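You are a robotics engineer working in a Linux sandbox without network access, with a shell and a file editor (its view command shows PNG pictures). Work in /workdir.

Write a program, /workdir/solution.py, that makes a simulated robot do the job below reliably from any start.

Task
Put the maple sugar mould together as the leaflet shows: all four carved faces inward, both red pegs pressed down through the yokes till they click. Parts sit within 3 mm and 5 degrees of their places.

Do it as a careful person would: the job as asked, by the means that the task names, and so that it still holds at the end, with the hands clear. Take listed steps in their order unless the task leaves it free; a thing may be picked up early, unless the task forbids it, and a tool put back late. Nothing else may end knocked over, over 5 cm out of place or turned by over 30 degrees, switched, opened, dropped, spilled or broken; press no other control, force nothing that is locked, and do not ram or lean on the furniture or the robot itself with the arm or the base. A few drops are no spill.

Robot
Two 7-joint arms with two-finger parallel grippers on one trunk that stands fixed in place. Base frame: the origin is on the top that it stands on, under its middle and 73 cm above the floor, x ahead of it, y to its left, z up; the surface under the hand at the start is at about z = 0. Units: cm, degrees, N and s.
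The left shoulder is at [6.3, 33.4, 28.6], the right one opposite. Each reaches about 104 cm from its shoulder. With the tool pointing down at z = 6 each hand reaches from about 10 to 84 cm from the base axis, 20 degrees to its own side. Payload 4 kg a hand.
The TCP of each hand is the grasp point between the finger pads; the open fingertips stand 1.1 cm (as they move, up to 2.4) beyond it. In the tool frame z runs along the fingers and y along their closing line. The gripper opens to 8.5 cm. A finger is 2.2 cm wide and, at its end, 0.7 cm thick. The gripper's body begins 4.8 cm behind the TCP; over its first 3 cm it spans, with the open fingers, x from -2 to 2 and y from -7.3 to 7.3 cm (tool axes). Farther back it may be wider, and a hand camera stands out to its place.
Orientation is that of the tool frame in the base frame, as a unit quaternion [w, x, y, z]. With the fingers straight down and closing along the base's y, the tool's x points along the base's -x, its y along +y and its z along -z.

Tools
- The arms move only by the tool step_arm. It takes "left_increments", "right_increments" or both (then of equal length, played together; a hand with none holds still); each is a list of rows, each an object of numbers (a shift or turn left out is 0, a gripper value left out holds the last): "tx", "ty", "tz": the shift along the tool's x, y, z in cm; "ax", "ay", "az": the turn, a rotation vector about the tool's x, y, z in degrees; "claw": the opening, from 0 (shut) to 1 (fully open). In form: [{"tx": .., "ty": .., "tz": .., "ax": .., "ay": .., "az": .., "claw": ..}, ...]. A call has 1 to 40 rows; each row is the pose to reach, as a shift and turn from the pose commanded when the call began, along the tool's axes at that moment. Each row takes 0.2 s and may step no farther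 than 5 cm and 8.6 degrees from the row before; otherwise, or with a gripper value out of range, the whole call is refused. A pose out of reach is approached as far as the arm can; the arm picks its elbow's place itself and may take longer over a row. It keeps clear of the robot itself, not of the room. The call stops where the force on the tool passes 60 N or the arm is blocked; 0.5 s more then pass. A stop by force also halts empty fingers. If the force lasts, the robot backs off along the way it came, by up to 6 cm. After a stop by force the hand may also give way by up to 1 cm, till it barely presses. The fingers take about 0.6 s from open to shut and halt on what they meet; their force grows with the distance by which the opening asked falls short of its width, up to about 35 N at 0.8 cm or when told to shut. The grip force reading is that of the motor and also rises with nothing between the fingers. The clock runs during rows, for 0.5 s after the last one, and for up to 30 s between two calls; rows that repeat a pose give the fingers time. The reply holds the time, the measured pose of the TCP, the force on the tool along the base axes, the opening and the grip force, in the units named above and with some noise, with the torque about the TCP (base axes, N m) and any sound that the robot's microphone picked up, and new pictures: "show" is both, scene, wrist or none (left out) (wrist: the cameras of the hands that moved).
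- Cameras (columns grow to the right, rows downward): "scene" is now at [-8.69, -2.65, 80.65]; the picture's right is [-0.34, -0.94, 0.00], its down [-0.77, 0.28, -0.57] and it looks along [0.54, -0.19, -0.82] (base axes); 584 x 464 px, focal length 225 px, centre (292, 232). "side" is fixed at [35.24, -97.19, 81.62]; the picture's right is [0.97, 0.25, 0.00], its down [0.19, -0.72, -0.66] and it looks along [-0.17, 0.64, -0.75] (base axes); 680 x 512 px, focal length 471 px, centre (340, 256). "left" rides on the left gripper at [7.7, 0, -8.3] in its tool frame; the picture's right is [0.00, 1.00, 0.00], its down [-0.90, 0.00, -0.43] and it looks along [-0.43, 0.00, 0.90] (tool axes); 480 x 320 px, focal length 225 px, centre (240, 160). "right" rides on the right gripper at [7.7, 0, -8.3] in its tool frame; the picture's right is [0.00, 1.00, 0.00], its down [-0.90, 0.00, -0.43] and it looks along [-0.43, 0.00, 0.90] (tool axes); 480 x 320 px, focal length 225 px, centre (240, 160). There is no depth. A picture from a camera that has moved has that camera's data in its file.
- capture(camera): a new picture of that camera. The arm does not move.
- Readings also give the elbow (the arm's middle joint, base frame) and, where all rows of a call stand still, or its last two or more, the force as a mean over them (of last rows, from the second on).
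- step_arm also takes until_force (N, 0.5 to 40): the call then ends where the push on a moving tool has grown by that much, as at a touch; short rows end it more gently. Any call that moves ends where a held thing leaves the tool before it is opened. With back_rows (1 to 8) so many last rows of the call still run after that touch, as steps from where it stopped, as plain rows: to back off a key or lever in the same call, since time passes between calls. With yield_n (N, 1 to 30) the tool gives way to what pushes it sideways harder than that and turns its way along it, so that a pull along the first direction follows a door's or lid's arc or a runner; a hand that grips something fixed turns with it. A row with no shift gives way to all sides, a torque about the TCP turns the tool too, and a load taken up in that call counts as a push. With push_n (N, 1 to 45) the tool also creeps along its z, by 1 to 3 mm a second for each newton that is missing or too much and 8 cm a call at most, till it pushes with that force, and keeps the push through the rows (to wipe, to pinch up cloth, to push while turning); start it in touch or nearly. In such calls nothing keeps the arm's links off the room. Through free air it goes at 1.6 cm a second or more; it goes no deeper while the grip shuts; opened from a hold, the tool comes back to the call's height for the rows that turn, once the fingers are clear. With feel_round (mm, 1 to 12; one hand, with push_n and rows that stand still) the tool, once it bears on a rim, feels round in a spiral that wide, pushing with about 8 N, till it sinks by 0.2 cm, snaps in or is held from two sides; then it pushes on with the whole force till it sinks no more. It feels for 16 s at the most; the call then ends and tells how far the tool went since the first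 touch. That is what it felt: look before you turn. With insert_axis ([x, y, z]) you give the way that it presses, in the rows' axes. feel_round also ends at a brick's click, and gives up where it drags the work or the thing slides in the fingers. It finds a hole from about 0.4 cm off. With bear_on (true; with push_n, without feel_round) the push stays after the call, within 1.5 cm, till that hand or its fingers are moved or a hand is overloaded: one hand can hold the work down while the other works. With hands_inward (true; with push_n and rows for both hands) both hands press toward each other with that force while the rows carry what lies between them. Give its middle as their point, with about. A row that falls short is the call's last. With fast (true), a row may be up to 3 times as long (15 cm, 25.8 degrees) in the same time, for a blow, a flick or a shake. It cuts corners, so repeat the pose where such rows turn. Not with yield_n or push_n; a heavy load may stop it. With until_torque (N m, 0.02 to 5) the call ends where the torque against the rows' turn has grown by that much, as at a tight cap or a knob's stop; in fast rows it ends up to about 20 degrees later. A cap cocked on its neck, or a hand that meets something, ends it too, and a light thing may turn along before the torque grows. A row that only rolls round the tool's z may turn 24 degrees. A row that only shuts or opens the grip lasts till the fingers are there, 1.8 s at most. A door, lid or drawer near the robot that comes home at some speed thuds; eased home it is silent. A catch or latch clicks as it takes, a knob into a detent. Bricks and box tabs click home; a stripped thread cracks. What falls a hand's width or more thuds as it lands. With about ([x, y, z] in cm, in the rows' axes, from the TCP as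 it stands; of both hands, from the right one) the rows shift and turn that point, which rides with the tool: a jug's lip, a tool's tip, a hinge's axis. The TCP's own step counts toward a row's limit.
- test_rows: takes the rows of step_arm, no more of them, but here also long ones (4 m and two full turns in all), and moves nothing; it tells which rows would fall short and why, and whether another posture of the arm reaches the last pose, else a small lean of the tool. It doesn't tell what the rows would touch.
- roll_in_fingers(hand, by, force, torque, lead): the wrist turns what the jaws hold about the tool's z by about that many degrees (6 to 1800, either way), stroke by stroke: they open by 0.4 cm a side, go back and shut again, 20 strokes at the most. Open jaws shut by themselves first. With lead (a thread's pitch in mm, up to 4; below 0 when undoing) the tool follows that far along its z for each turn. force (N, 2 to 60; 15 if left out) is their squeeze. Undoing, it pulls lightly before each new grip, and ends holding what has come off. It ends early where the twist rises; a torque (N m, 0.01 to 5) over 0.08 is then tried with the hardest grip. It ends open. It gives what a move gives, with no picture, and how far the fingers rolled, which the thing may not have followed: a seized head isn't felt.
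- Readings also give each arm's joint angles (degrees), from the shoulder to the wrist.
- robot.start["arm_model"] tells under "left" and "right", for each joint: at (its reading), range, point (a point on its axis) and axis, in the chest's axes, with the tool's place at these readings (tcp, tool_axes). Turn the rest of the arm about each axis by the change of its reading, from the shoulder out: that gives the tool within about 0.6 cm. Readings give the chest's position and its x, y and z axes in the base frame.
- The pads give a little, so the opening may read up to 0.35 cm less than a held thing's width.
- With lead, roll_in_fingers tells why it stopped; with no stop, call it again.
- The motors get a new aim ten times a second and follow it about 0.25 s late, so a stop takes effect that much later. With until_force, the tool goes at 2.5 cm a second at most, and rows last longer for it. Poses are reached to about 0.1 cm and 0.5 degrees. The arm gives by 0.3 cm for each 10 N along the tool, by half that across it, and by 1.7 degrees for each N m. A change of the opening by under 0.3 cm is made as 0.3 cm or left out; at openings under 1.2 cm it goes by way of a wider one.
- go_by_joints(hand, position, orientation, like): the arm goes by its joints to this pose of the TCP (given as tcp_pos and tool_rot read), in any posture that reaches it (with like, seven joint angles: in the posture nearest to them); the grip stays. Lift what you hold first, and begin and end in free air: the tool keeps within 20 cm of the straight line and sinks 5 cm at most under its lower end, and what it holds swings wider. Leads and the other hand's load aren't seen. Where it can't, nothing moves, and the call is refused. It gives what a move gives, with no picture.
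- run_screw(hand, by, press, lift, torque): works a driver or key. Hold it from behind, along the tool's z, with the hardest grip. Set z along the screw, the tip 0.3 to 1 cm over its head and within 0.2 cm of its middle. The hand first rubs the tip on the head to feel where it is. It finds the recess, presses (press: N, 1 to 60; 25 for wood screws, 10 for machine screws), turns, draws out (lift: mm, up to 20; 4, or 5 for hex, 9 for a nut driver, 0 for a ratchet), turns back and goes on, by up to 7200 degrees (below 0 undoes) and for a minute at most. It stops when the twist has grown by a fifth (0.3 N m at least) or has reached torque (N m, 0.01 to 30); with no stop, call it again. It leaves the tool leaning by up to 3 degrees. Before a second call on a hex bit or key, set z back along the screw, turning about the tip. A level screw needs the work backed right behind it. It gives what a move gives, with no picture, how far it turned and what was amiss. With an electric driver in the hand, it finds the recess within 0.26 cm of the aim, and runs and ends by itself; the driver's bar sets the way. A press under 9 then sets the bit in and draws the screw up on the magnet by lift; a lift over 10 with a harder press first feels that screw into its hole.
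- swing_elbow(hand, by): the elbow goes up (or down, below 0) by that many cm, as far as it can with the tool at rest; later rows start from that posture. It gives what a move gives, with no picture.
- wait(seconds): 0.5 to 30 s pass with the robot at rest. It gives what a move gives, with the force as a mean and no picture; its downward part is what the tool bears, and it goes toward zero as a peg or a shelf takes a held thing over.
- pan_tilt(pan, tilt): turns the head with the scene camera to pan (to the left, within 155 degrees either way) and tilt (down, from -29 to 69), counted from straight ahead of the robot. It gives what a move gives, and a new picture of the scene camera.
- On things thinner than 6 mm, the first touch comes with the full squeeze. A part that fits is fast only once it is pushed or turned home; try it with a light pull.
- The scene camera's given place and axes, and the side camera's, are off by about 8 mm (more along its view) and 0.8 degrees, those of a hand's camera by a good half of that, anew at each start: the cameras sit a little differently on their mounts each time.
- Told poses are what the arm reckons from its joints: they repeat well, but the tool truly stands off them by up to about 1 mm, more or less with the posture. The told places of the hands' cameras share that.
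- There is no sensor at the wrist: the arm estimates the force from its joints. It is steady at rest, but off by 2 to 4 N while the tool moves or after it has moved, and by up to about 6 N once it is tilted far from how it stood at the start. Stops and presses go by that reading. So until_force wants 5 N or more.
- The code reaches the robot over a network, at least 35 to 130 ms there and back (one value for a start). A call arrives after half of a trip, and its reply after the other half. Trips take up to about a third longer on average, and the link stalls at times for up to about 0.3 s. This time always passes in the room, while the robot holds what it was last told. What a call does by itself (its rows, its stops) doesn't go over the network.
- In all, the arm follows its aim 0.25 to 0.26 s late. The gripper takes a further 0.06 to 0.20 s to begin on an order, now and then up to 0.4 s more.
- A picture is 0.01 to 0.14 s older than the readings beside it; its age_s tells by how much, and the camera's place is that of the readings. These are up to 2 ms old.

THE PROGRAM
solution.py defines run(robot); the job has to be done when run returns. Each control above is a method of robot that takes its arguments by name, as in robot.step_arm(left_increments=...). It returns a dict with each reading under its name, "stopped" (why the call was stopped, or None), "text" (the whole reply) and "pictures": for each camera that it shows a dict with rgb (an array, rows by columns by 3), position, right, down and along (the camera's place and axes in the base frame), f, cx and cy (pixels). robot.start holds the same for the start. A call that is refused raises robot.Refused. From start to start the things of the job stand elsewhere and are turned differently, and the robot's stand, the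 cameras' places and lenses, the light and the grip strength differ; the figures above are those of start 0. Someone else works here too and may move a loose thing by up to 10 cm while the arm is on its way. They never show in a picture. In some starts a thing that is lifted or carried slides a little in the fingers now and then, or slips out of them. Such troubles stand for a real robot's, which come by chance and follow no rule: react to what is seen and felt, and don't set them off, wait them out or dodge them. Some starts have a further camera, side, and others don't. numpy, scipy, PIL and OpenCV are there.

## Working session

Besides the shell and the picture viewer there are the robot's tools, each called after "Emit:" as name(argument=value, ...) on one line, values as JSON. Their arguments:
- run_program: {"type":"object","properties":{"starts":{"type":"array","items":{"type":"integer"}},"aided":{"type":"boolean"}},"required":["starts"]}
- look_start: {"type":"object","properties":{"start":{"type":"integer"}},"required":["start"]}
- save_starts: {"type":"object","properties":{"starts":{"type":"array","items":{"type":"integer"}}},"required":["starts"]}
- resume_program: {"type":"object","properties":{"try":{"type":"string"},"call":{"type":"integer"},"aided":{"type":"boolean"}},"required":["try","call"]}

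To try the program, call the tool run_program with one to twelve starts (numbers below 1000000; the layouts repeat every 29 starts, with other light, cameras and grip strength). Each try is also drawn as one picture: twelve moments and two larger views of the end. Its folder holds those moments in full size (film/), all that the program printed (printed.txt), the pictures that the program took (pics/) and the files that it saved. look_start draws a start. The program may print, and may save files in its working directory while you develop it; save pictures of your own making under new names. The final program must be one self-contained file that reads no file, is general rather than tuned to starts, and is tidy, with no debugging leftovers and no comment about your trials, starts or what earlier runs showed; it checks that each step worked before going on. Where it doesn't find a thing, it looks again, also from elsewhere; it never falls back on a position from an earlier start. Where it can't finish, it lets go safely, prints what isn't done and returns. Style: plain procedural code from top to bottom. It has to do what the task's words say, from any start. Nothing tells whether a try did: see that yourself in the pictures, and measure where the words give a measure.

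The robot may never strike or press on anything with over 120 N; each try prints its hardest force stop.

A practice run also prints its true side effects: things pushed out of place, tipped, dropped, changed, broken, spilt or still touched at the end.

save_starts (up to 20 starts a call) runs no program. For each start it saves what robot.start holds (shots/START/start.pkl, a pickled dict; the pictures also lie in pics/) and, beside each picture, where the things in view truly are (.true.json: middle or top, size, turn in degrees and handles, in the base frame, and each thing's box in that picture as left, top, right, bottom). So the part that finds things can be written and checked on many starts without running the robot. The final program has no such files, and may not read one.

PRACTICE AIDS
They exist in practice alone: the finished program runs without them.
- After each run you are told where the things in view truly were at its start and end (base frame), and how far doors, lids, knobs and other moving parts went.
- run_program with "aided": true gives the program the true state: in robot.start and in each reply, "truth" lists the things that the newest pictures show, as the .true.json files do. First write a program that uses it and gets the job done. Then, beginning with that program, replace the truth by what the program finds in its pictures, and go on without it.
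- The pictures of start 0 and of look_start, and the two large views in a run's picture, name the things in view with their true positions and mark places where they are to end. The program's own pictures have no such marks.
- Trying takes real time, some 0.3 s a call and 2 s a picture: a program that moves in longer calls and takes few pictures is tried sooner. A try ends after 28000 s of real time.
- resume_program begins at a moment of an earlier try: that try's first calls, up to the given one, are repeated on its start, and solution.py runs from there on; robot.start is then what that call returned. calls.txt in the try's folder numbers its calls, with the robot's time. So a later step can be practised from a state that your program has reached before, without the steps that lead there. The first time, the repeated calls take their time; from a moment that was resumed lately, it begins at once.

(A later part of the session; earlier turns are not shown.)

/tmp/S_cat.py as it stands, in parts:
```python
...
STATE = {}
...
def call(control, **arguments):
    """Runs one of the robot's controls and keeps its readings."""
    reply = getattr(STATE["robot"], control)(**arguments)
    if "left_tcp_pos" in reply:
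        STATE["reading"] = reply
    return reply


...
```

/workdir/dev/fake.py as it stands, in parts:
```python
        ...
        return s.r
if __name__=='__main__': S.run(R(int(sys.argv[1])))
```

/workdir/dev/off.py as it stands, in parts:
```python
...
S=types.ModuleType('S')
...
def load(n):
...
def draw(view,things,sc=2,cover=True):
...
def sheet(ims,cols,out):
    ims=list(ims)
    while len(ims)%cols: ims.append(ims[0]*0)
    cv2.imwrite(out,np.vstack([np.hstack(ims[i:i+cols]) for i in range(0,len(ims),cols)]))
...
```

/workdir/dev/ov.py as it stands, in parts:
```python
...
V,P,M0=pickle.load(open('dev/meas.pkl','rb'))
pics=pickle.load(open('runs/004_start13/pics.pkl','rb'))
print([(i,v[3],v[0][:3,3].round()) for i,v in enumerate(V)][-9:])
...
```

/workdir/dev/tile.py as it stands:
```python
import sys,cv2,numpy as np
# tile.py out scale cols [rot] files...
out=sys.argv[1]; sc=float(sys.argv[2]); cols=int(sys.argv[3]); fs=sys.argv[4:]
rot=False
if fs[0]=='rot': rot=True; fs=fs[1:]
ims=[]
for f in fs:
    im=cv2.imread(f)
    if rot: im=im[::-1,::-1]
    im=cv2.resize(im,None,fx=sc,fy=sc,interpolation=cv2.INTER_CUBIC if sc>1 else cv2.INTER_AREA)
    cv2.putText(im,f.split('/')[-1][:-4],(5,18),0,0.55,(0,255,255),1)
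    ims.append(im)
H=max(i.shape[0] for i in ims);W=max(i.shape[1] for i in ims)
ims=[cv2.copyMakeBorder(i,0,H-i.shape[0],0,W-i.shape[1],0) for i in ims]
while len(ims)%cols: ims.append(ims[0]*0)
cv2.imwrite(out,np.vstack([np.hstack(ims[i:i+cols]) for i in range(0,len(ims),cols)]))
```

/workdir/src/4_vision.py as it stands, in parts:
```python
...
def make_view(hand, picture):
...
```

```bash
cd /workdir && cat src/5_task.py dev/devtail.py dev/build.sh dev/off.py
```

```text
# ---------------------------------------------------------------- looking round

SURVEY = [(36, 10, 0, 15), (16, 10, 20, 0), (26, 20, 90, 0), (30, 10, 180, -5), (34, 48, 180, -5), (22, 8, -90, -5),
          (26, 50, -90, -12), (34, 42, -15, 12)]
HIGH = 35
NEEDED = {"side": 2, "block": 1, "end": 2, "yoke": 2}
BYSTANDERS = {"tumbler": 3, "pitcher": 1, "leaflet": 1}


def of_kind(*kinds):
    return [thing for thing in STATE["things"] if thing["kind"] in kinds]


def high_pose(hand, x, y, yaw, tilt):
    """A pose high above the table, given for the left hand and mirrored for the right one."""
    mirror = 1 if hand == "left" else -1
    return pointing_down((x, mirror * y, HIGH), mirror * yaw, tilt)


def park(hand):
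    return np.abs(joints(hand) - STATE["park"][hand]).max() < 3 or travel(hand, STATE["park"][hand])


def get_ready(robot):
    STATE.update(robot=robot, reading=robot.start, things=[], askew={hand: np.eye(4) for hand in HANDS},
                 mount={}, park={})
    read_arm_models(robot.start)
    for hand in HANDS:
        STATE["mount"][hand] = inverse(tool_pose(hand)) @ camera_pose(robot.start["pictures"][hand])
        postures = postures_for(hand, high_pose(hand, 30, 50, -15, 0))
        STATE["park"][hand] = postures[strain(hand, postures).argmin()]
        move(hand, raised(tool_pose(hand), max(0, HIGH - tool_pose(hand)[2, 3])))


def survey():
    """Pictures of the whole table from both hands."""
    views = []
    park("right")
    for hand in HANDS:
        mounts = []
        for place in SURVEY:
            if go_to(hand, high_pose(hand, *place)):
                views.append(look(hand))
                mounts.append(twist(inverse(tool_pose(hand)) @ views[-1]["told"]))
        if mounts:
            STATE["mount"][hand] = pose(*np.mean(mounts, axis=0).reshape(2, 3))
        park(hand)
    return views


def look_at(hand, point, yaws, distance, slant=15):
    """A picture of a point from that far off, looking toward the easiest of these yaws, or None."""
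    options = []
    for yaw, tilt in itertools.product(yaws, (slant - 25, slant - 10, slant - 40)):
        tool = pointing_down((0, 0, 0), yaw + 180, -tilt)
        camera = tool @ STATE["mount"][hand]
        tool[:3, 3] = point - distance * camera[:3, 2] - camera[:3, 3]
        postures = ranked_postures(hand, tool, 3.0)[:1]
        options += [(strain(hand, postures)[0] + abs(tilt - slant + 25) + 0.1 * np.abs(posture - joints(hand)).sum(),
                     posture) for posture in postures]
    for _, posture in sorted(options, key=lambda option: option[0])[:3]:
        if park(other_hand(hand)) and travel(hand, posture):
            return look(hand)
    return None


def nearer_hand(thing):
    return HANDS[int(thing["pose"][1, 3] < 0)]


def turn_carving_to_minus_y(thing, views):
    """Turns a thing's pose end for end if need be, so that its carved face looks along its -y."""
    for sign in (1, -1, 0):
        votes = carving_votes(views, thing)
        if max(votes) > 0.3 or not sign:
            break
        way = sign * thing["pose"][:3, 1]
        yaws = np.degrees(np.arctan2(way[1], way[0])) + np.array([0, -30, 30])
        middle = apply(thing["pose"], (0, 0, 3.5))
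        view = look_at(nearer_hand(thing), middle, yaws, 36, 35) \
            or look_at(other_hand(nearer_hand(thing)), middle, yaws, 36, 35)
        views = views + [view] * (view is not None)
    if votes[1] > votes[0]:
        thing["pose"] = thing["pose"] @ pose(turn=(0, 0, 180))


def find_everything():
    """Finds the parts and what stands round them; tells whether all parts were found."""
    views = survey()
    base = calibrate(views)
    if base is None:
        return False
    STATE["things"].append(base)
    for kind, count in NEEDED.items():
        STATE["things"] += [thing for thing in search(views, kind, wanted=count) if thing["match"] > 0.5]
        fit(views, [(thing, STANDING) for thing in STATE["things"]], calibrate=True)
    for kind, count in BYSTANDERS.items():
        STATE["things"] += search(views, kind, BACK_ROW, wanted=count)
    for block in of_kind("block"):
        STATE["things"] += [new_thing("peg", block["pose"] @ pose((x, 0, 0.6))) for x in (-2.5, 2.5)]
    for hand in HANDS:
        for yaw in (0, 120, 240):
            view = look_at(hand, base["pose"][:3, 3], yaw + np.array([-30, 0, 30]), 29, 20)
            views += [view] * (view is not None)
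    fit(views, [(thing, STANDING) for thing in of_kind("base", *NEEDED)], calibrate=True)
    for thing in of_kind("side", "end"):
        turn_carving_to_minus_y(thing, views)
    return all(len(of_kind(kind)) == count for kind, count in NEEDED.items())


# ---------------------------------------------------------------- planning a move

# Where the pads may take each part: a point, the part's axis along which the fingers close, and a cost.
HOLDS = {"side": [((0, 0, 4.6), 1, 0), ((2.6, 0, 4.6), 1, 25), ((-2.6, 0, 4.6), 1, 25)],
         "end": [((0, 0, 5.7), 1, 0)],
         "yoke": [((4.3, 0, 2.8), 1, 0), ((-4.3, 0, 2.8), 1, 0), ((5.45, 0, 1.5), 1, 10), ((-5.45, 0, 1.5), 1, 10)],
         "peg": [((0, 0, 8.6), 1, 0)]}
# Where the parts belong, in the base's own frame.
PLACES = {"side": [pose((0, 3.4, 1.4)), pose((0, -3.4, 1.4), (0, 0, 180))],
          "end": [pose((5, 0, 2.2), (0, 0, -90)), pose((-5, 0, 2.2), (0, 0, 90))],
          "yoke": [pose((x, 0, 6), (0, 0, 90)) for x in (7.5, -7.5)],
          "peg": [pose((x, 0, 1.3)) for x in (7.5, -7.5)]}
# How high above its place a part first meets the others.
ENTRY = {"side": 0.8, "end": 5.8, "yoke": 2.0, "peg": 7.7}
CARRY = 12.5


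def grips(kind):
    """Ways to hold a part, the plainest first: the tool's pose in the part's frame, the part's width, and a cost."""
    found = []
    for (point, axis, cost), angle, flip in itertools.product(HOLDS[kind], np.arange(-45, 46, 15), (0, 180)):
        thickness = SHAPES[kind]["size"][axis]
        tool = pose(point, (0, angle, 0)) @ pointing_down((0, 0, fingertip(thickness) - 0.7), flip)
        if tool_clearance(tool, hand_balls(thickness + 1), SHAPES[kind]["bulk"])[0] > 0.3:
            found.append({"tool": tool, "width": thickness, "cost": cost + abs(angle) * 1.5 + 15 * (angle != 0)})
    return sorted(found, key=lambda grip: grip["cost"])


def access(hand, tool, balls, near, rise, margin):
    """What it costs to come straight down to a tool pose, and the posture to come down from."""
    far = robot_obstacles(hand, parked=True) + surroundings()[1:]
    line = [raised(tool, rise * share) for share in np.linspace(0, 1, 9) ** 2]
    room = tool_clearance(line, balls, near + surroundings()[:1]).min()
    if room < margin or tool_clearance(line, balls, far).min() < 0.5:
        return np.inf, None
    postures, costs = postures_for(hand, tool), 0
    for tool in (line[0], line[5], line[7], line[8]):
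        if not len(postures):
            return np.inf, None
        postures, fine = follow(hand, postures, tool, 5)
        fine &= within_range(hand, postures) & (arm_clearance(hand, postures, balls, near + far) > 1)
        postures, costs = postures[fine], np.maximum(costs, strain(hand, postures))[fine]
    if not len(postures):
        return np.inf, None
    return costs.min() + 40 * max(0, margin + 0.7 - room), postures[costs.argmin()]


def twins(kind, frame, spins=12):
    """The poses in which a part looks the same."""
    count = {"yoke": 2, "peg": spins}.get(kind, 1)
    return [frame @ pose(turn=(0, 0, 360 * k / count)) for k in range(count)]


def pick_access(hand, thing, grip):
    """The cheapest way to take a thing by a grip: cost, posture above it, and the thing's pose as it is gripped."""
    options = []
    for frame in twins(thing["kind"], thing["pose"]):
        cost, posture = access(hand, frame @ grip["tool"], hand_balls(grip["width"] + 1.6), thing_obstacles([thing]),
                               CARRY, 0.3)
        options.append((cost, posture, frame))
    return min(options, key=lambda option: option[0])


def place_access(hand, thing, grip, frames):
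    """The cheapest way to set a thing down at one of these poses: cost, posture above it, and that pose."""
    options = [access(hand, frame @ grip["tool"], hand_balls(grip["width"] + 0.7), thing_obstacles([thing]),
                      CARRY - frame[2, 3] * (thing["kind"] != "peg") - 2 * (thing["kind"] == "peg"), 0.03) + (frame,)
               for frame in frames]
    return min(options, key=lambda option: option[0])


def free_places(kind):
    base, = of_kind("base")
    taken = [thing["place"] for thing in of_kind(kind) if thing["place"] is not None]
    return [frame for place in PLACES[kind] if all(np.linalg.norm(place[:3, 3] - other[:3, 3]) > 1 for other in taken)
            for frame in twins(kind, base["pose"] @ place, 4)]


def best_move(thing, frames):
    """The easiest hand and grip to take a thing straight to one of these poses, or None."""
    best = None
    for grip, hand in itertools.product(grips(thing["kind"]), HANDS):
        if best and best["cost"] < grip["cost"] + 10:
            break
        place_cost, _, goal = place_access(hand, thing, grip, frames)
        if place_cost < np.inf:
            pick_cost, posture, frame = pick_access(hand, thing, grip)
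            cost = grip["cost"] + place_cost + pick_cost
            if cost < (best["cost"] if best else np.inf):
                best = {"thing": thing, "hand": hand, "grip": grip, "cost": cost, "posture": posture, "from": frame,
                        "to": goal}
    return best


# ---------------------------------------------------------------- taking a part

SEATED = (0.06, 0.06, 0.02, 0.3, 0.3, 0.4)
FIRM, SLID = (0.06, 0.04, 0.06, 0.1, 0.2, 0.2), (1, 0.04, 1, 0.1, 10, 0.2)


def refit(view, thing):
    """Brings a standing thing's pose up to date; tells whether it is still about where it was."""
    before = thing["pose"]
    fit([view], [(thing, (0.3, 0.3, 0.005, 0.02, 0.02, 2))], (5, 4, 3, 2, 1.5))
    if thing["match"] < 0.45:
        thing["pose"] = before
    return thing["match"] >= 0.45


def true_tool(view, wanted):
    """The pose to ask for so that the tool comes to the wanted one, going by what a fit made of this view."""
    return tool_pose(view["hand"]) @ inverse(view_tool(view)) @ wanted


def pick(plan):
    thing, hand, grip = plan["thing"], plan["hand"], plan["grip"]
    thing["pose"] = plan["from"]
    set_opening(hand, FULL_OPENING)
    if not (park(other_hand(hand)) and travel(hand, plan["posture"])):
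        return False
    view = look(hand)
    if not refit(view, thing):
        return False
    set_opening(hand, grip["width"] + 1.6)
    move(hand, true_tool(view, raised(thing["pose"] @ grip["tool"], 4)), stride=2)
    view = look(hand)
    if not refit(view, thing):
        return False
    if not move(hand, true_tool(view, thing["pose"] @ grip["tool"]), stride=1, until_force=10):
        return False
    view = look(hand)
    refit(view, thing)
    set_opening(hand, 0)
    off = twist(inverse(view_tool(view)) @ thing["pose"] @ grip["tool"])
    thing["gripped"] = pose(off[:3] * [1, 0, 1], off[3:] * [0, 1, 0]) @ inverse(grip["tool"])
    thing["hand"], thing["held"], thing["width"] = hand, thing["gripped"], grip["width"]
    note("picked", off, width(hand))
    start = tool_pose(hand)
    move(hand, raised(start, 3), stride=0.6)
    move(hand, raised(start, CARRY), stride=1.5)
    return is_held(thing)


def is_held(thing):
    return width(thing["hand"]) > thing["width"] - 0.6


# ---------------------------------------------------------------- putting a part in its place

def mould():
    return [thing for thing in STATE["things"] if thing["kind"] == "base" or thing["place"] is not None]


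def fit_mould(view, held=()):
    """Fits the base with the parts that sit in it, and what the hand holds, to one picture."""
    base, *parts = mould()
    for thing in held:
        thing["held"] = thing["gripped"]
    fit([view], [(base, (0.3, 0.3, 0.005, 0.02, 0.02, 1))] + [(thing, FIRM) for thing in held], (5, 4, 3, 2, 1.5))
    for part in parts:
        part["pose"] = base["pose"] @ part["place"]
    fit([view], [(base, (0.1, 0.1, 0.005, 0.02, 0.02, 0.3))] + [(part, SEATED) for part in parts], (3, 2, 1.5))
    for part in parts:
        part["place"] = inverse(base["pose"]) @ part["pose"]


def seat_for(kind, place):
    """Where a part has to enter, going by how the parts that take it stand."""
    base, *parts = mould()
    seat = base["pose"] @ place
    takers = [part for part in parts if part["kind"] == {"peg": "yoke"}.get(kind, "side") and kind != "side"]
    if kind == "peg":
        hole = min((apply(part["pose"], (0, 0, 3)) for part in takers), key=lambda top: np.linalg.norm(top - seat[:3, 3]))
        seat[:2, 3] = hole[:2]
    elif takers:
        slots = [apply(part["pose"], (apply(inverse(part["pose"]), seat[:3, 3])[0].round(0) * 0 + np.sign(
            apply(inverse(part["pose"]), seat[:3, 3])[0]) * abs(place[0, 3]), 0, 6.6)) for part in takers]
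        across = apply(inverse(seat), slots)
        seat = seat @ pose((*across.mean(axis=0)[:2], 0), (0, 0, np.degrees(
            np.arctan((across[1, 1] - across[0, 1]) / (across[1, 0] - across[0, 0])))))
    return seat


def settle(hand, target):
    """Goes to a pose by a small detour that moves every joint, as the joints ignore very small steps."""
    tools = forward(hand, [joints(hand), joints(hand) + [0.5, -0.5, 0.5, -0.5, 1.3, -1.3, 1.3]])[0]
    detour = target @ inverse(tools[0]) @ tools[1]
    move(hand, detour, detour, target, target)


def put_in(thing, goal):
    hand, kind = thing["hand"], thing["kind"]
    base, = of_kind("base")
    place = inverse(base["pose"]) @ goal
    _, posture, _ = place_access(hand, thing, {"tool": inverse(thing["held"]), "width": thing["width"]}, [goal])
    if posture is None or not travel(hand, posture) or not is_held(thing):
        return False
    view = look(hand)
    fit_mould(view, [thing])
    for count in range(6):
        wanted = raised(seat_for(kind, place), ENTRY[kind] + 1.0) @ inverse(thing["held"])
        miss = twist(inverse(view_tool(view) @ thing["held"]) @ wanted @ thing["held"])
        note("miss", miss, "held", twist(thing["held"] @ inverse(thing["gripped"])), [round(t["match"], 2) for t in mould() + [thing]])
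        if np.abs(miss[:2]).max() < 0.025 and np.abs(miss[3:]).max() < 0.2 and abs(miss[2]) < 0.3:
            break
        target = true_tool(view, wanted)
        if count == 0:
            move(hand, target, stride=1.5)
        else:
            settle(hand, target)
        view = look(hand)
        fit_mould(view, [thing])
    start = tool_pose(hand)
    depth = -miss[2] + ENTRY[kind] + 1.0
    move(hand, raised(start, -1.6), stride=0.2, until_force=8) and move(hand, raised(start, -depth - 0.1), stride=0.4, until_force=8)
    left = depth - (start[2, 3] - tool_pose(hand)[2, 3])
    note("down", left, force(hand), STATE["reading"]["stopped"], STATE["reading"].get("sound"))
    look(hand)
    if left > (0.3 if kind != "peg" else 1.0):
        return False
    if kind == "peg":
        move(hand, raised(start, -depth - 1.0), stride=0.1, until_force=35)
        note("pressed", depth - (start[2, 3] - tool_pose(hand)[2, 3]), force(hand), STATE["reading"]["text"][-300:])
    set_opening(hand, thing["width"] + 0.8)
    thing.update(hand=None, place=place, pose=base["pose"] @ place)
    move(hand, raised(tool_pose(hand), 4), stride=1)
    set_opening(hand, FULL_OPENING)
    move(hand, raised(tool_pose(hand), 5))
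    fit_mould(look(hand))
    note("placed", twist(inverse(place) @ thing["place"]), thing["match"])
    return True


def run(robot):
    get_ready(robot)
    if not find_everything():
        print("Not done: not all parts were found.")
        return
    for kind in PLACES:
        for _ in range(2):
            plans = [best_move(thing, free_places(kind)) for thing in of_kind(kind) if thing["place"] is None]
            plans = [plan for plan in plans if plan]
            if not plans:
                print("no plan", kind)
                return
            plan = min(plans, key=lambda plan: plan["cost"])
            note("plan", kind, plan["hand"], plan["cost"], twist(plan["grip"]["tool"]))
            if not pick(plan):
                print("pick failed", kind)
                return
            if not put_in(plan["thing"], plan["to"]):
                print("put failed", kind)
                return
    for hand in HANDS:
        park(hand)


# ---- dev only
import pickle, time, copy
np.set_printoptions(precision=3, suppress=True, linewidth=200)
LOG, CALLS = [], [0]
def note(*a):
    LOG.append(f"[{CALLS[0]} {STATE['reading']['time']:.0f}s] " + " ".join(f"{x:.3f}" if isinstance(x, float) else str(x).replace("np.float64", "") for x in a))
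    open("log.txt", "a").write(LOG[-1] + "\n")
_call, _look, _run = call, look, run
def snapshot():
    return copy.deepcopy({k: v for k, v in STATE.items() if k not in ("robot", "reading")})
def call(control, **k):
    pickle.dump(snapshot(), STATES); STATES.flush()
    try:
        r = _call(control, **k)
    except STATE["robot"].Refused as e:
        CALLS[0] += 1; note("REFUSED", control, str(e)[:150]); raise
    CALLS[0] += 1
    if control == "capture":
        pickle.dump((CALLS[0], k["camera"], r["pictures"][k["camera"]], {a: b for a, b in STATE["reading"].items() if a not in ("pictures", "truth")}, snapshot()), PICS); PICS.flush()
    else:
        if r["stopped"]: note("STOP", control, r["stopped"][:120])
        for line in r["text"].split("\n"):
            if "sound" in line or "heard" in line: note("SOUND", line[:120])
    return r
def run(robot):
    global PICS, STATES
    PICS, STATES = open("pics.pkl", "wb"), open("states.pkl", "wb")
    t0 = time.process_time()
    _run(robot)
    note("cpu", time.process_time() - t0)
#!/bin/bash
cd /workdir; cat src/*.py dev/devtail.py "$@" > solution.py; python3 -c "import solution"
import pickle,numpy as np,sys,glob,json,cv2,time,types
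np.set_printoptions(precision=3,suppress=True,linewidth=170)
S=types.ModuleType('S')
import os
src=''.join(open(f).read() for f in sorted(glob.glob('/workdir/src/*.py')))
open('/tmp/S_cat.py','w').write(src);cv2.setNumThreads(1)
exec(compile(src,'/tmp/S_cat.py','exec'),S.__dict__)
KIND={'mould base':'base','mould side':'side','mould end':'end','notched yoke':'yoke','locking peg':'peg','peg block':'block','plastic tumbler':'tumbler','water pitcher':'pitcher','leaflet':'leaflet'}
def truth(n):
    out={}
    for f in glob.glob(f'/workdir/shots/{n%29}/pics/*.true.json'):
        for t in json.load(open(f))['things']:
            if t['name'] in KIND: out[(t['name'],tuple(t['centre']))]=t
    return [thing_of(t) for t in out.values()]
def thing_of(t):
    k=KIND[t['name']]
    return dict(kind=k,hand=None,held=None,pose=S.pose((*t['centre'][:2],t['foot_top_z'][0]),(0,0,t['yaw']+(90 if k=='yoke' else 0)))@S.pose((2.45*(k=='pitcher'),0,0)))
def load(n):
    V,st=pickle.load(open(glob.glob(f'/workdir/runs/00[5-9]_start{n}/survey.pkl')[0],'rb'))
    S.STATE.clear();S.STATE.update(things=[],wall=58.,askew={h:np.eye(4) for h in S.HANDS},mount={})
    S.read_arm_models(st)
    for h in S.HANDS:
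        t=np.mean([S.twist(S.inverse(v['tool'])@S.camera_pose(v['pic'])) for v in V if v['hand']==h],0); S.STATE['mount'][h]=S.pose(t[:3],t[3:])
    views=[]
    for v in V:
        S.STATE['reading']={**{h+'_joint angles':v['joints'][h] for h in S.HANDS},**{h+'_width':v['width'] for h in S.HANDS}}
        views.append(S.make_view(v['hand'],v['pic']))
    return views
def draw(view,things,sc=2,cover=True):
    im=np.clip(view['image'],0,255).astype(np.uint8)[:,:,::-1].copy()
    if cover: im[view['cover']<900]=im[view['cover']<900]*.6+np.array([100,0,0])
    im=cv2.resize(im,None,fx=sc,fy=sc,interpolation=cv2.INTER_CUBIC)
    for t in things:
        p,w,tr=S.clear_edges(view,t)
        if len(p)==0: continue
        u=S.project(view,S.apply(S.pose_in(view,t),p))[0]
        for a,b in zip(u,tr):
            x,y=((a+.5)*sc-.5).round().astype(int); 
            if sc>3: cv2.circle(im,(int(x),int(y)),1,(0,255,0) if b>.5 else (255,255,0),-1)
            else: im[y,x]=(0,255,0) if b>.5 else (255,255,0)
    return im[::-1,::-1]
def sheet(ims,cols,out):
    ims=list(ims)
    while len(ims)%cols: ims.append(ims[0]*0)
    cv2.imwrite(out,np.vstack([np.hstack(ims[i:i+cols]) for i in range(0,len(ims),cols)]))
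def show(t): 
    p=t['pose'];return f"{t['kind']}({p[0,3]:.2f},{p[1,3]:.2f},{np.degrees(np.arctan2(p[1,0],p[0,0])):.1f}) m{t.get('match',0):.2f} n{t.get('count',0):.0f}"
```

```bash
cd /workdir && cat runs/007_start7/log.txt | cut -c1-220 | grep -v "miss" ; ls runs/007_start7 runs/007_start7/pics | head -40; cat dev/lst.py
```

```text
[59 211s] plan side left 44.205 [ -0.439   0.      6.24    0.    165.      0.   ]
[68 227s] picked [-0.05  -0.033 -0.009 -0.174  0.018  0.057] 1.480
[86 250s] down 0.029 [-0.8  1.   0.6] None None
[92 256s] placed [-0.039 -0.004 -0.003  0.08  -0.018  0.166] 0.960
[92 256s] plan side right 49.317 [  0.439   0.      6.24  178.46   -0.    -23.495]
[103 277s] picked [-0.012 -0.004 -0.018  0.134 -0.1   -0.184] 1.480
[121 301s] down 0.070 [-0.3 -1.3  2.5] None None
[127 308s] placed [ 0.029 -0.022  0.001 -0.051  0.143  0.017] 0.935
[127 308s] plan end left 0.029 [   0.       0.       7.399 -180.       0.       0.   ]
[139 332s] picked [-0.012  0.018 -0.067  0.213  0.101  0.065] 1.400
[157 355s] down 0.028 [1.1 0.5 3.5] None None
[163 361s] placed [ 0.024 -0.035  0.002  0.081  0.039 -0.098] 0.913
[163 361s] plan end left 26.008 [  0.      0.      7.399   0.    180.      0.   ]
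[173 381s] picked [-0.01  -0.063 -0.011 -0.031  0.163  0.313] 1.400
[191 410s] down -0.028 [0.8 1.  2.6] None None
[197 415s] placed [-0.015  0.013  0.001 -0.055 -0.031 -0.048] 0.916
[197 415s] plan yoke left 25.954 [   4.3      0.       4.486 -180.       0.       0.   ]
[207 435s] picked [-0.068 -0.058 -0.064 -0.071  0.007 -0.414] 2.000
[226 459s] STOP step_arm stopped in row 4 (left hand): the force on the tool changed by as much as was asked; the commanded pose now lies on the 
[226 459s] down 0.106 [-0.6 -0.3 -0.2] stopped in row 4 (left hand): the force on the tool changed by as much as was asked; the commanded pose now lies on the row's line, as far along as the tool got None
[232 465s] placed [-0.051 -0.03   0.004  0.046 -0.034 -0.145] 0.760
[232 465s] plan yoke right 27.362 [  4.3     0.      4.486   0.    180.      0.   ]
[242 497s] picked [ 0.039 -0.011 -0.079  0.112  0.103 -0.114] 2.000
[253 526s] down -0.007 [-1.3 -1.6  1.8] None None
[259 531s] placed [ 0.062 -0.041 -0.002  0.036  0.022 -0.014] 0.918
[259 531s] plan peg right 19.763 [  0.      0.     10.286   0.    180.      0.   ]
[270 555s] picked [-0.134  0.005  0.056 -0.011  0.095  0.237] 1.960
[288 580s] STOP step_arm stopped in row 18 (right hand): the force on the tool changed by as much as was asked; the commanded pose now lies on th
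[288 580s] down 0.409 [-1.   0.2  0.4] stopped in row 18 (right hand): the force on the tool changed by as much as was asked; the commanded pose now lies on the row's line, as far along as the tool got None
[290 584s] SOUND heard: snap
[290 584s] pressed -0.071 [-0.9 -3.  15.6] force: 23.9
right_joint angles: [66.1, 36.1, -0.9, 93.4, 0.7, 50.1, -52.3]
right_elbow: [16.61, -10.52, 62.6]
right joints allow a turn about the tool's z of: [160.0, -280.0]
chest position: [0.03, 0.01, 28.58]
chest axes: [[1.0, 0.0, 0.0001], [0.0, 1.0, 0.0001], [-0.0001, -0.0001, 1.0]]
heard: snap
[295 590s] placed [-0.02  -0.059 -0.001  0.276 -0.065  0.001] 0.667
[295 590s] plan peg right 20.559 [   0.       0.      10.286 -180.       0.       0.   ]
[305 607s] picked [-0.054 -0.031 -0.054 -0.202  0.038 -0.217] 2.000
[322 627s] STOP step_arm stopped in row 7 (right hand): the force on the tool changed by as much as was asked; the commanded pose now lies on the
[322 627s] down 8.087 [-0.2 -1.2  0.5] stopped in row 7 (right hand): the force on the tool changed by as much as was asked; the commanded pose now lies on the row's line, as far along as the tool got None
[323 627s] cpu 54.317
runs/007_start7:
calls.txt
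film
film.png
log.txt
pics
pics.pkl
printed.txt
solution.py
states.pkl

runs/007_start7/pics:
000_left.json
000_left.png
000_right.json
000_right.png
000_scene.json
000_scene.png
000_side.json
000_side.png
006_left.json
006_left.png
009_left.json
009_left.png
011_left.json
011_left.png
014_left.json
014_left.png
017_left.json
017_left.png
020_left.json
020_left.png
023_left.json
023_left.png
025_left.json
025_left.png
030_right.json
030_right.png
032_right.json
032_right.png
import json,glob,pickle,sys
for s in range(29):
    T={}
    for f in glob.glob(f'shots/{s}/pics/*.true.json'):
        for t in json.load(open(f))['things']:
            T[(t['name'],tuple(t['centre']))]=t
    d=pickle.load(open(f'shots/{s}/start.pkl','rb'))
    print('==',s,list(d['pictures']),d['left_tcp_pos'],d['right_tcp_pos'],d['chest position'],d.get('head pan, tilt'), d['pictures']['scene']['position'], d['pictures']['scene']['f'],d['pictures']['left']['f'])
    print('   '+'; '.join(f"{k[0].replace('mould ','').replace('plastic ','').replace('notched ','').replace('locking ','')} {t['centre'][0]},{t['centre'][1]} y{t['yaw']:.0f}"+(f" tilt{t['tilt']}" if t['tilt'] else '') for k,t in sorted(T.items()) if k[0]!='locking peg'))
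```

View /workdir/runs/007_start7/film.png

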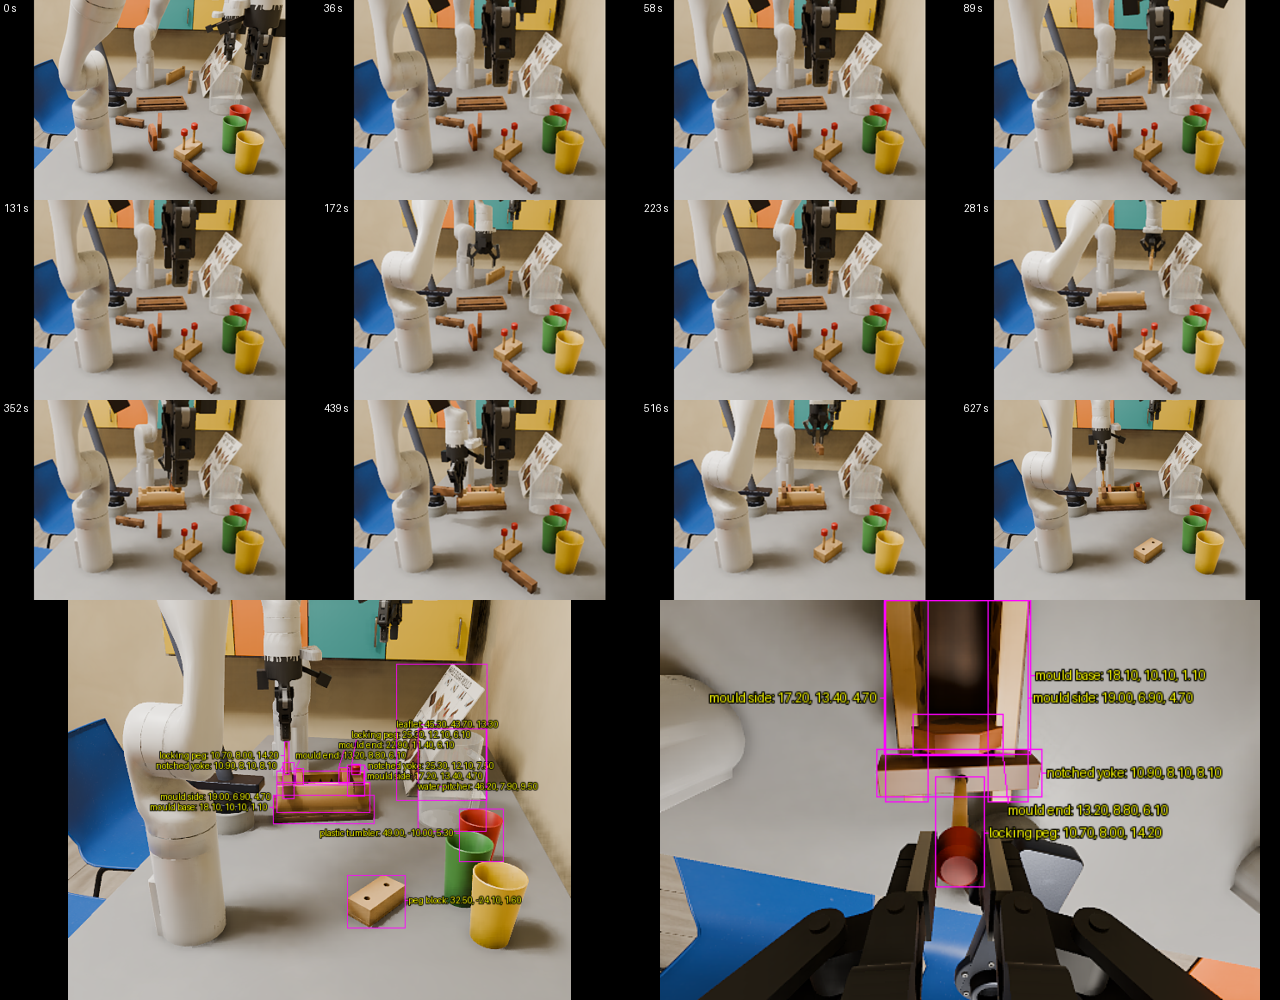

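```bash
cd /workdir && grep -n "miss" runs/007_start7/log.txt | sed -n 25,32p | cut -c1-200; ls runs/007_start7/pics/2[0-3]*.png; python3 dev/tile.py /tmp/a.png 1.3 2 runs/007_start7/pics/224_left.png runs/007_start7/pics/227_left.png runs/007_start7/pics/232_left.png runs/007_start7/pics/323_right.png
```

```text
43:[212 445s] miss [-0.059  0.057 -3.482 -0.149  0.089 -0.808] held [ 0.017 -0.02   0.018  0.002 -0.036  0.07 ] [(0.86), (0.88), (0.78), (0.76), (0.72), (0.9)]
44:[214 446s] miss [ 0.064  0.044  0.045  0.348 -0.05   0.214] held [ 0.013 -0.02   0.02   0.001 -0.038  0.083] [(0.75), (0.8), (0.59), (0.0), (0.75), (0.88)]
45:[216 448s] miss [-0.052  0.    -0.065 -0.055 -0.154 -0.084] held [ 0.013 -0.02   0.021  0.002 -0.037  0.081] [(0.8), (0.84), (0.75), (0.0), (0.75), (0.88)]
46:[218 450s] miss [-0.019 -0.079  0.083 -0.385  0.104  0.223] held [ 0.009 -0.02   0.02   0.001 -0.028  0.091] [(0.82), (0.87), (0.83), (0.0), (0.76), (0.85)]
47:[220 451s] miss [0.008 0.03  0.029 0.269 0.161 0.014] held [ 0.013 -0.02   0.021  0.001 -0.037  0.092] [(0.87), (0.86), (0.87), (0.0), (0.75), (0.85)]
48:[222 453s] miss [ 0.036  0.027 -0.066  0.2   -0.221 -0.29 ] held [ 0.014 -0.019  0.02   0.001 -0.035  0.088] [(0.89), (0.83), (0.91), (0.0), (0.76), (0.86)]
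54:[247 518s] miss [ 0.072  0.081 -3.353  0.072  0.002 -0.115] held [ 0.027  0.005  0.061 -0.001  0.026 -0.103] [(0.92), (0.93), (0.76), (0.75), (0.79), (0.12), (0.86)]
55:[249 520s] miss [ 0.038 -0.047 -0.045  0.069  0.098  0.112] held [ 0.017  0.012  0.085 -0.002 -0.03  -0.076] [(0.88), (0.88), (0.87), (0.61), (0.73), (0.17), (0.71)]
runs/007_start7/pics/201_left.png
runs/007_start7/pics/203_left.png
runs/007_start7/pics/209_left.png
runs/007_start7/pics/211_left.png
runs/007_start7/pics/213_left.png
runs/007_start7/pics/215_left.png
runs/007_start7/pics/217_left.png
runs/007_start7/pics/219_left.png
runs/007_start7/pics/221_left.png
runs/007_start7/pics/224_left.png
runs/007_start7/pics/230_left.png
runs/007_start7/pics/234_left.png
runs/007_start7/pics/237_left.png
runs/007_start7/pics/239_left.png[ WARN:0@0.057] global loadsave.cpp:275 findDecoder imread_('runs/007_start7/pics/227_left.png'): can't open/read file: check file path/integrity
Traceback (most recent call last):
  File "/workdir/dev/tile.py", line 10, in <module>
    im=cv2.resize(im,None,fx=sc,fy=sc,interpolation=cv2.INTER_CUBIC if sc>1 else cv2.INTER_AREA)
cv2.error: OpenCV(4.12.0) /io/opencv/modules/imgproc/src/resize.cpp:4208: error: (-215:Assertion failed) !ssize.empty() in function 'resize'
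```

View /tmp/a.png

```text
The path /tmp/a.png does not exist. Please provide a valid path.
```

```bash
cd /workdir && head -12 runs/007_start7/calls.txt | cut -c1-150; ls runs/007_start7/pics/3*.png | tail -2; python3 dev/tile.py /tmp/a.png 1.3 2 runs/007_start7/pics/221_left.png runs/007_start7/pics/224_left.png runs/007_start7/pics/230_left.png $(ls runs/007_start7/pics/3*.png | tail -1)
```

```text
1 1.4 s step_arm
2 2.6 s step_arm
3 16.9 s go_by_joints
4 19.2 s go_by_joints
5 19.3 s capture
6 22.1 s go_by_joints
7 22.2 s capture
8 25.0 s go_by_joints
9 25.2 s capture
10 31.4 s go_by_joints
11 31.5 s capture
12 36.4 s go_by_joints
runs/007_start7/pics/361_right.png
runs/007_start7/pics/363_right.png
```

View /tmp/a.png

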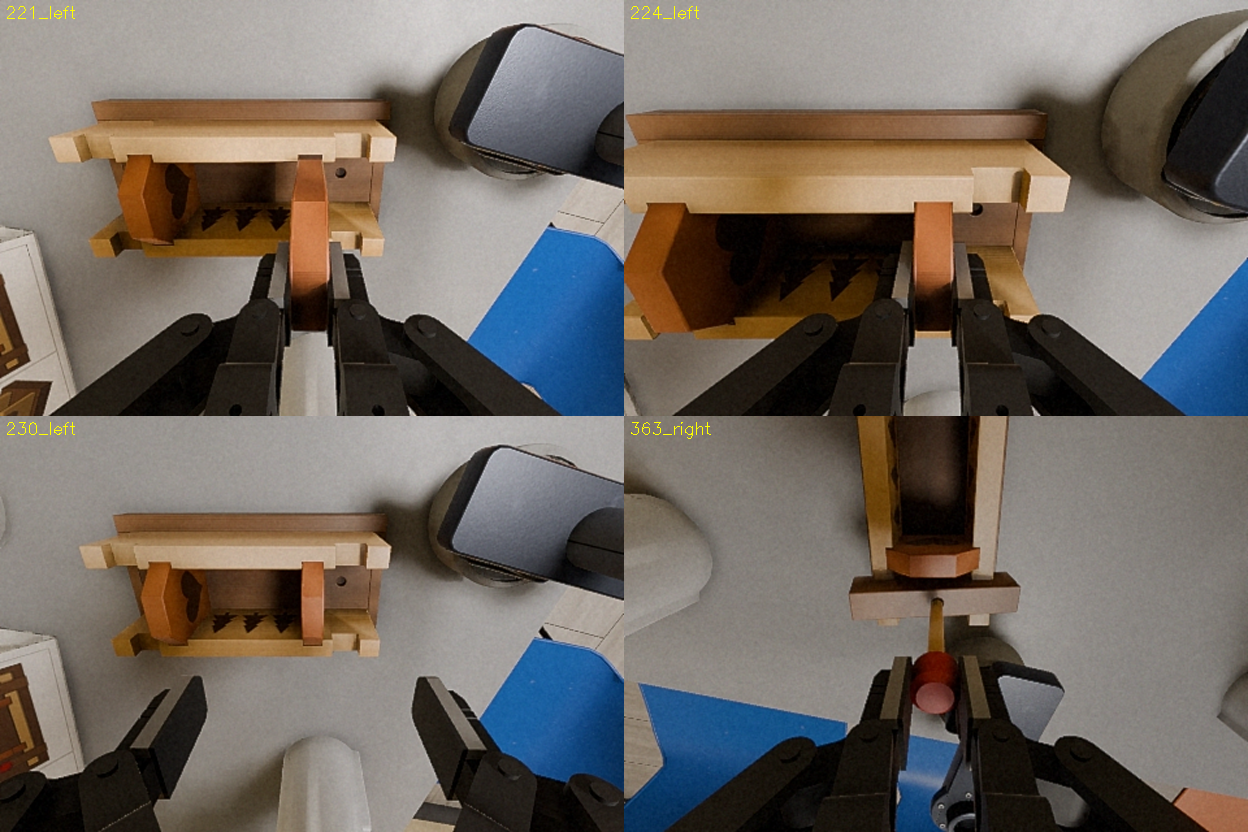

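```bash
cd /workdir && cat > dev/see.py <<'EOF'
# see.py run_dir call... [-s scale] [-c cols] [-n no overlay] : pictures of a try with the program's belief after the picture
import sys,pickle,numpy as np,cv2
sys.path.insert(0,'/workdir/dev')
from off import *
def stream(f):
    out=[]
    with open(f,'rb') as h:
        while True:
            try: out.append(pickle.load(h))
            except Exception: return out
def restore(state,reading):
    S.STATE.clear();S.STATE.update(state);S.STATE['reading']=reading
if __name__=='__main__':
    a=sys.argv[1:]; sc=1.3; cols=2; over=True
    if '-s' in a: i=a.index('-s'); sc=float(a[i+1]); del a[i:i+2]
    if '-c' in a: i=a.index('-c'); cols=int(a[i+1]); del a[i:i+2]
    if '-n' in a: a.remove('-n'); over=False
    P=stream(a[0]+'/pics.pkl'); ST=stream(a[0]+'/states.pkl')
    if len(a)==1: print([(p[0],p[1][0]) for p in P]); sys.exit()
    ims=[]
    for c in map(int,a[1:]):
        n,hand,pic,reading,state=min(P,key=lambda p:abs(p[0]-c))
        after=ST[n] if n<len(ST) else state
        restore(after,reading)
        v=S.make_view(hand,pic)
        im=draw(v,[t for t in S.STATE['things'] if t['kind'] not in('leaflet',)] if over else [],sc=sc,cover=False).copy()
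        cv2.putText(im,f'{n} {hand}',(4,16),0,.55,(0,255,255),1); ims.append(im)
    sheet(ims,min(cols,len(ims)),'/tmp/a.png')
EOF
python3 dev/see.py runs/007_start7 222 227 232 247 -n
```

```text
(no output)
```

View /tmp/a.png

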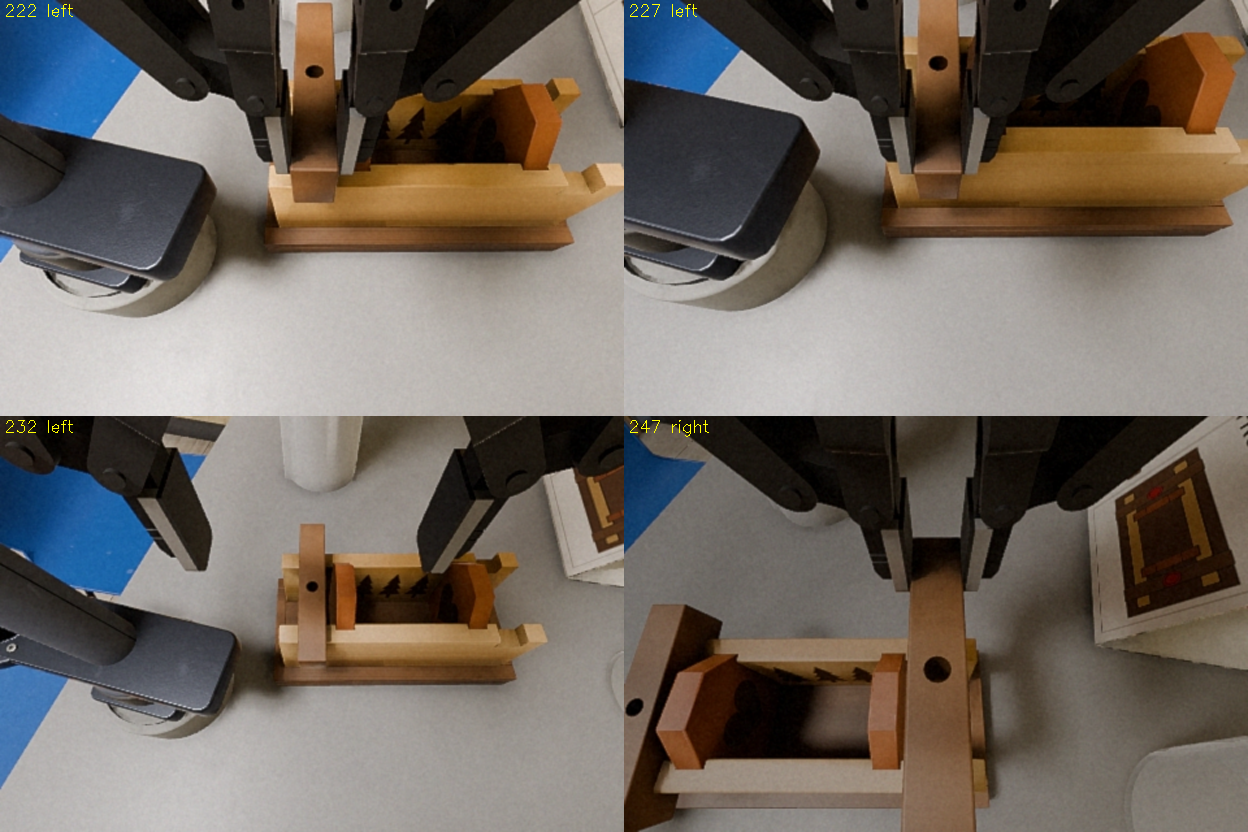

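```bash
cd /workdir && cat /tmp/i.py; cat dev/fake.py; python3 dev/lst.py | grep -v == | cut -c1-330 | sed -n '1p;4p;7p;10p;13p;17p;19p;23p;26p;27p;28p'
```

```text
import sys;sys.path.insert(0,'dev')
from off import *
def fake(n):
    st=pickle.load(open(f'shots/{n}/start.pkl','rb'))
    class R: start=st
    S.move=lambda *a,**k:True
    S.get_ready(R); S.STATE['things']=truth(n)
    for t in S.STATE['things']: t['place']=None
    S.STATE['things'].sort(key=lambda t:t['kind']!='base')
for n in range(int(sys.argv[1]),29,2):
    fake(n);out=[];t0=time.time();base=S.of_kind('base')[0]
    for kind in S.PLACES:
        for _ in range(len(S.of_kind(kind))):
            left=[t for t in S.of_kind(kind) if t['place'] is None]
            plans=[p for p in (S.best_move(t,S.free_places(kind)) for t in left) if p]
            if plans:
                p=min(plans,key=lambda p:p['cost']);t,g=p['thing'],p['to'];out.append(f"{kind[0]}{p['hand'][0].upper()}{p['cost']:.0f}/{p['grip']['cost']:.0f}")
            else: t,g=left[0],S.free_places(kind)[0];out.append(kind+'-NONE')
            t['pose']=g;t['place']=S.inverse(base['pose'])@g
    print(n,' '.join(out),f'{time.time()-t0:.0f}s',flush=True)
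import pickle,numpy as np,sys
sys.path.insert(0,'.')
import solution as S
from scipy.spatial.transform import Rotation
class R:
    class Refused(Exception): pass
    def __init__(s,n): s.start=pickle.load(open(f'shots/{n}/start.pkl','rb')); s.r=dict(s.start)
    def put(s,h,q):
        T=S.forward(h,q)[0][0]; s.r=dict(s.r); s.r[h+'_joint angles']=list(np.round(q,1)); s.r[h+'_tcp_pos']=T[:3,3]; s.r[h+'_tool_rot']=np.roll(Rotation.from_matrix(T[:3,:3]).as_quat(),1); return s.r
    def go_by_joints(s,hand,position,orientation,like): return s.put(hand,np.array(like))
    def capture(s,camera): return {'pictures':s.start['pictures']}
    def step_arm(s,**k):
        for h in S.HANDS:
            if h+'_increments' in k:
                T0=S.tool_pose(h);q=S.joints(h)
                for r in k[h+'_increments']:
                    q=S.follow(h,q,T0@S.pose([r.get(a,0) for a in('tx','ty','tz')],[r.get(a,0) for a in('ax','ay','az')]))[0][0]
                s.put(h,q)
        return s.r
if __name__=='__main__': S.run(R(int(sys.argv[1])))
   leaflet 51.2,18.9 y-98; base 14.7,-8.2 y91; end 17.8,-39.2 y-125; end 26.5,-40.6 y-89; side 28.0,20.1 y-97; side 34.7,16.8 y-79; yoke 33.3,-27.0 y26; yoke 40.9,-65.6 y-73; peg block 36.4,-51.8 y-81; tumbler 51.0,-44.0 y90; tumbler 54.0,-53.0 y90; tumbler 54.0,-35.0 y90; water pitcher 51.2,-17.1 y120
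   leaflet 51.2,20.1 y-86; base 19.5,-17.8 y157; end 17.9,-38.6 y-115; end 30.4,-33.4 y-65; side 26.2,10.1 y-71; side 35.8,18.6 y-102; yoke 15.3,-53.6 y-84; yoke 30.1,-50.9 y-20; peg block 37.6,-50.7 y-88; tumbler 51.0,-44.0 y90; tumbler 54.0,-53.0 y90; tumbler 54.0,-35.0 y90; water pitcher 51.2,-17.1 y120
   leaflet 49.6,52.1 y-88; base 21.6,23.4 y-90; end 9.2,-12.8 y-117; end 17.0,-2.2 y-73; side 10.0,52.7 y-110; side 34.0,48.8 y-90; yoke 27.5,-28.6 y110; yoke 30.7,3.3 y-96; peg block 32.8,-18.8 y-91; tumbler 46.0,-9.0 y90; tumbler 49.0,-18.0 y90; tumbler 49.0,0.0 y90; water pitcher 46.2,17.9 y120
   leaflet 49.6,16.5 y-84; base 16.3,-14.8 y14; end 19.2,-37.1 y-115; end 32.4,-40.2 y-89; side 21.2,12.1 y-68; side 29.7,17.2 y-100; yoke 4.4,-51.5 y-158; yoke 19.0,-61.8 y-164; peg block 34.8,-50.4 y-117; tumbler 46.0,-49.0 y90; tumbler 49.0,-58.0 y90; tumbler 49.0,-40.0 y90; water pitcher 46.2,-22.1 y120
   leaflet 49.2,22.0 y-91; base 14.8,-9.7 y82; end 13.4,-47.7 y-121; end 16.1,-31.8 y-119; side 16.5,15.1 y-64; side 25.6,16.2 y-98; yoke 30.4,-32.7 y-89; yoke 38.0,-42.2 y3; peg block 30.2,-53.1 y-94; tumbler 51.0,-44.0 y90; tumbler 54.0,-53.0 y90; tumbler 54.0,-35.0 y90; water pitcher 51.2,-17.1 y120
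   leaflet 44.6,47.8 y-90; base 20.5,24.3 y-107; end 11.4,1.8 y-107; end 20.0,-13.8 y-104; side 13.4,49.7 y-61; side 27.1,51.0 y-104; yoke 12.2,-12.7 y159; yoke 20.5,6.0 y-118; peg block 28.9,-18.3 y-57; tumbler 41.0,-14.0 y90; tumbler 44.0,-23.0 y90; tumbler 44.0,-5.0 y90; water pitcher 41.2,12.9 y120
   leaflet 50.5,48.0 y-89; base 26.1,25.0 y165; end 17.4,-2.6 y-104; end 30.9,-18.8 y-86; side 24.4,50.1 y-86; side 33.2,45.3 y-100; yoke 22.0,-20.9 y121; yoke 34.1,10.9 y-102; peg block 40.0,-17.2 y-114; tumbler 51.0,-14.0 y90; tumbler 54.0,-23.0 y90; tumbler 54.0,-5.0 y90; water pitcher 51.2,12.9 y120
   leaflet 52.8,41.2 y-90; base 27.9,13.8 y-176; end 17.5,-26.9 y-79; end 26.4,-15.6 y-58; side 16.7,36.4 y-113; side 36.8,36.7 y-100; yoke 16.0,1.3 y-96; yoke 32.7,-35.0 y-4; peg block 37.1,-21.2 y-91; tumbler 51.0,-24.0 y90; tumbler 54.0,-33.0 y90; tumbler 54.0,-15.0 y90; water pitcher 51.2,2.9 y120
   leaflet 55.9,41.2 y-90; base 33.4,11.5 y-93; end 19.8,-21.5 y-53; end 34.6,-18.7 y-63; side 14.3,26.4 y-99; side 28.5,39.2 y-109; yoke 26.6,-19.5 y6; yoke 44.3,-28.2 y-177; peg block 36.1,-33.1 y-89; tumbler 51.0,-24.0 y90; tumbler 54.0,-33.0 y90; tumbler 54.0,-15.0 y90; water pitcher 51.2,2.9 y120
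   leaflet 54.3,47.5 y-93; base 24.7,28.2 y-15; end 12.7,3.5 y-125; end 15.7,-4.6 y-83; side 23.8,50.8 y-105; side 35.5,49.0 y-68; yoke 33.3,6.8 y98; yoke 41.0,-33.2 y87; peg block 38.5,-18.7 y-91; tumbler 51.0,-14.0 y90; tumbler 54.0,-23.0 y90; tumbler 54.0,-5.0 y90; water pitcher 51.2,12.9 y120
   leaflet 51.3,15.3 y-90; base 14.0,-17.9 y-4; end 19.0,-54.6 y-110; end 29.4,-44.4 y-83; side 14.6,1.2 y-97; side 27.3,1.2 y-119; yoke 17.1,-38.8 y-18; yoke 29.2,-30.3 y6; peg block 35.9,-57.4 y-95; tumbler 46.0,-49.0 y90; tumbler 49.0,-58.0 y90; tumbler 49.0,-40.0 y90; water pitcher 46.2,-22.1 y120
```

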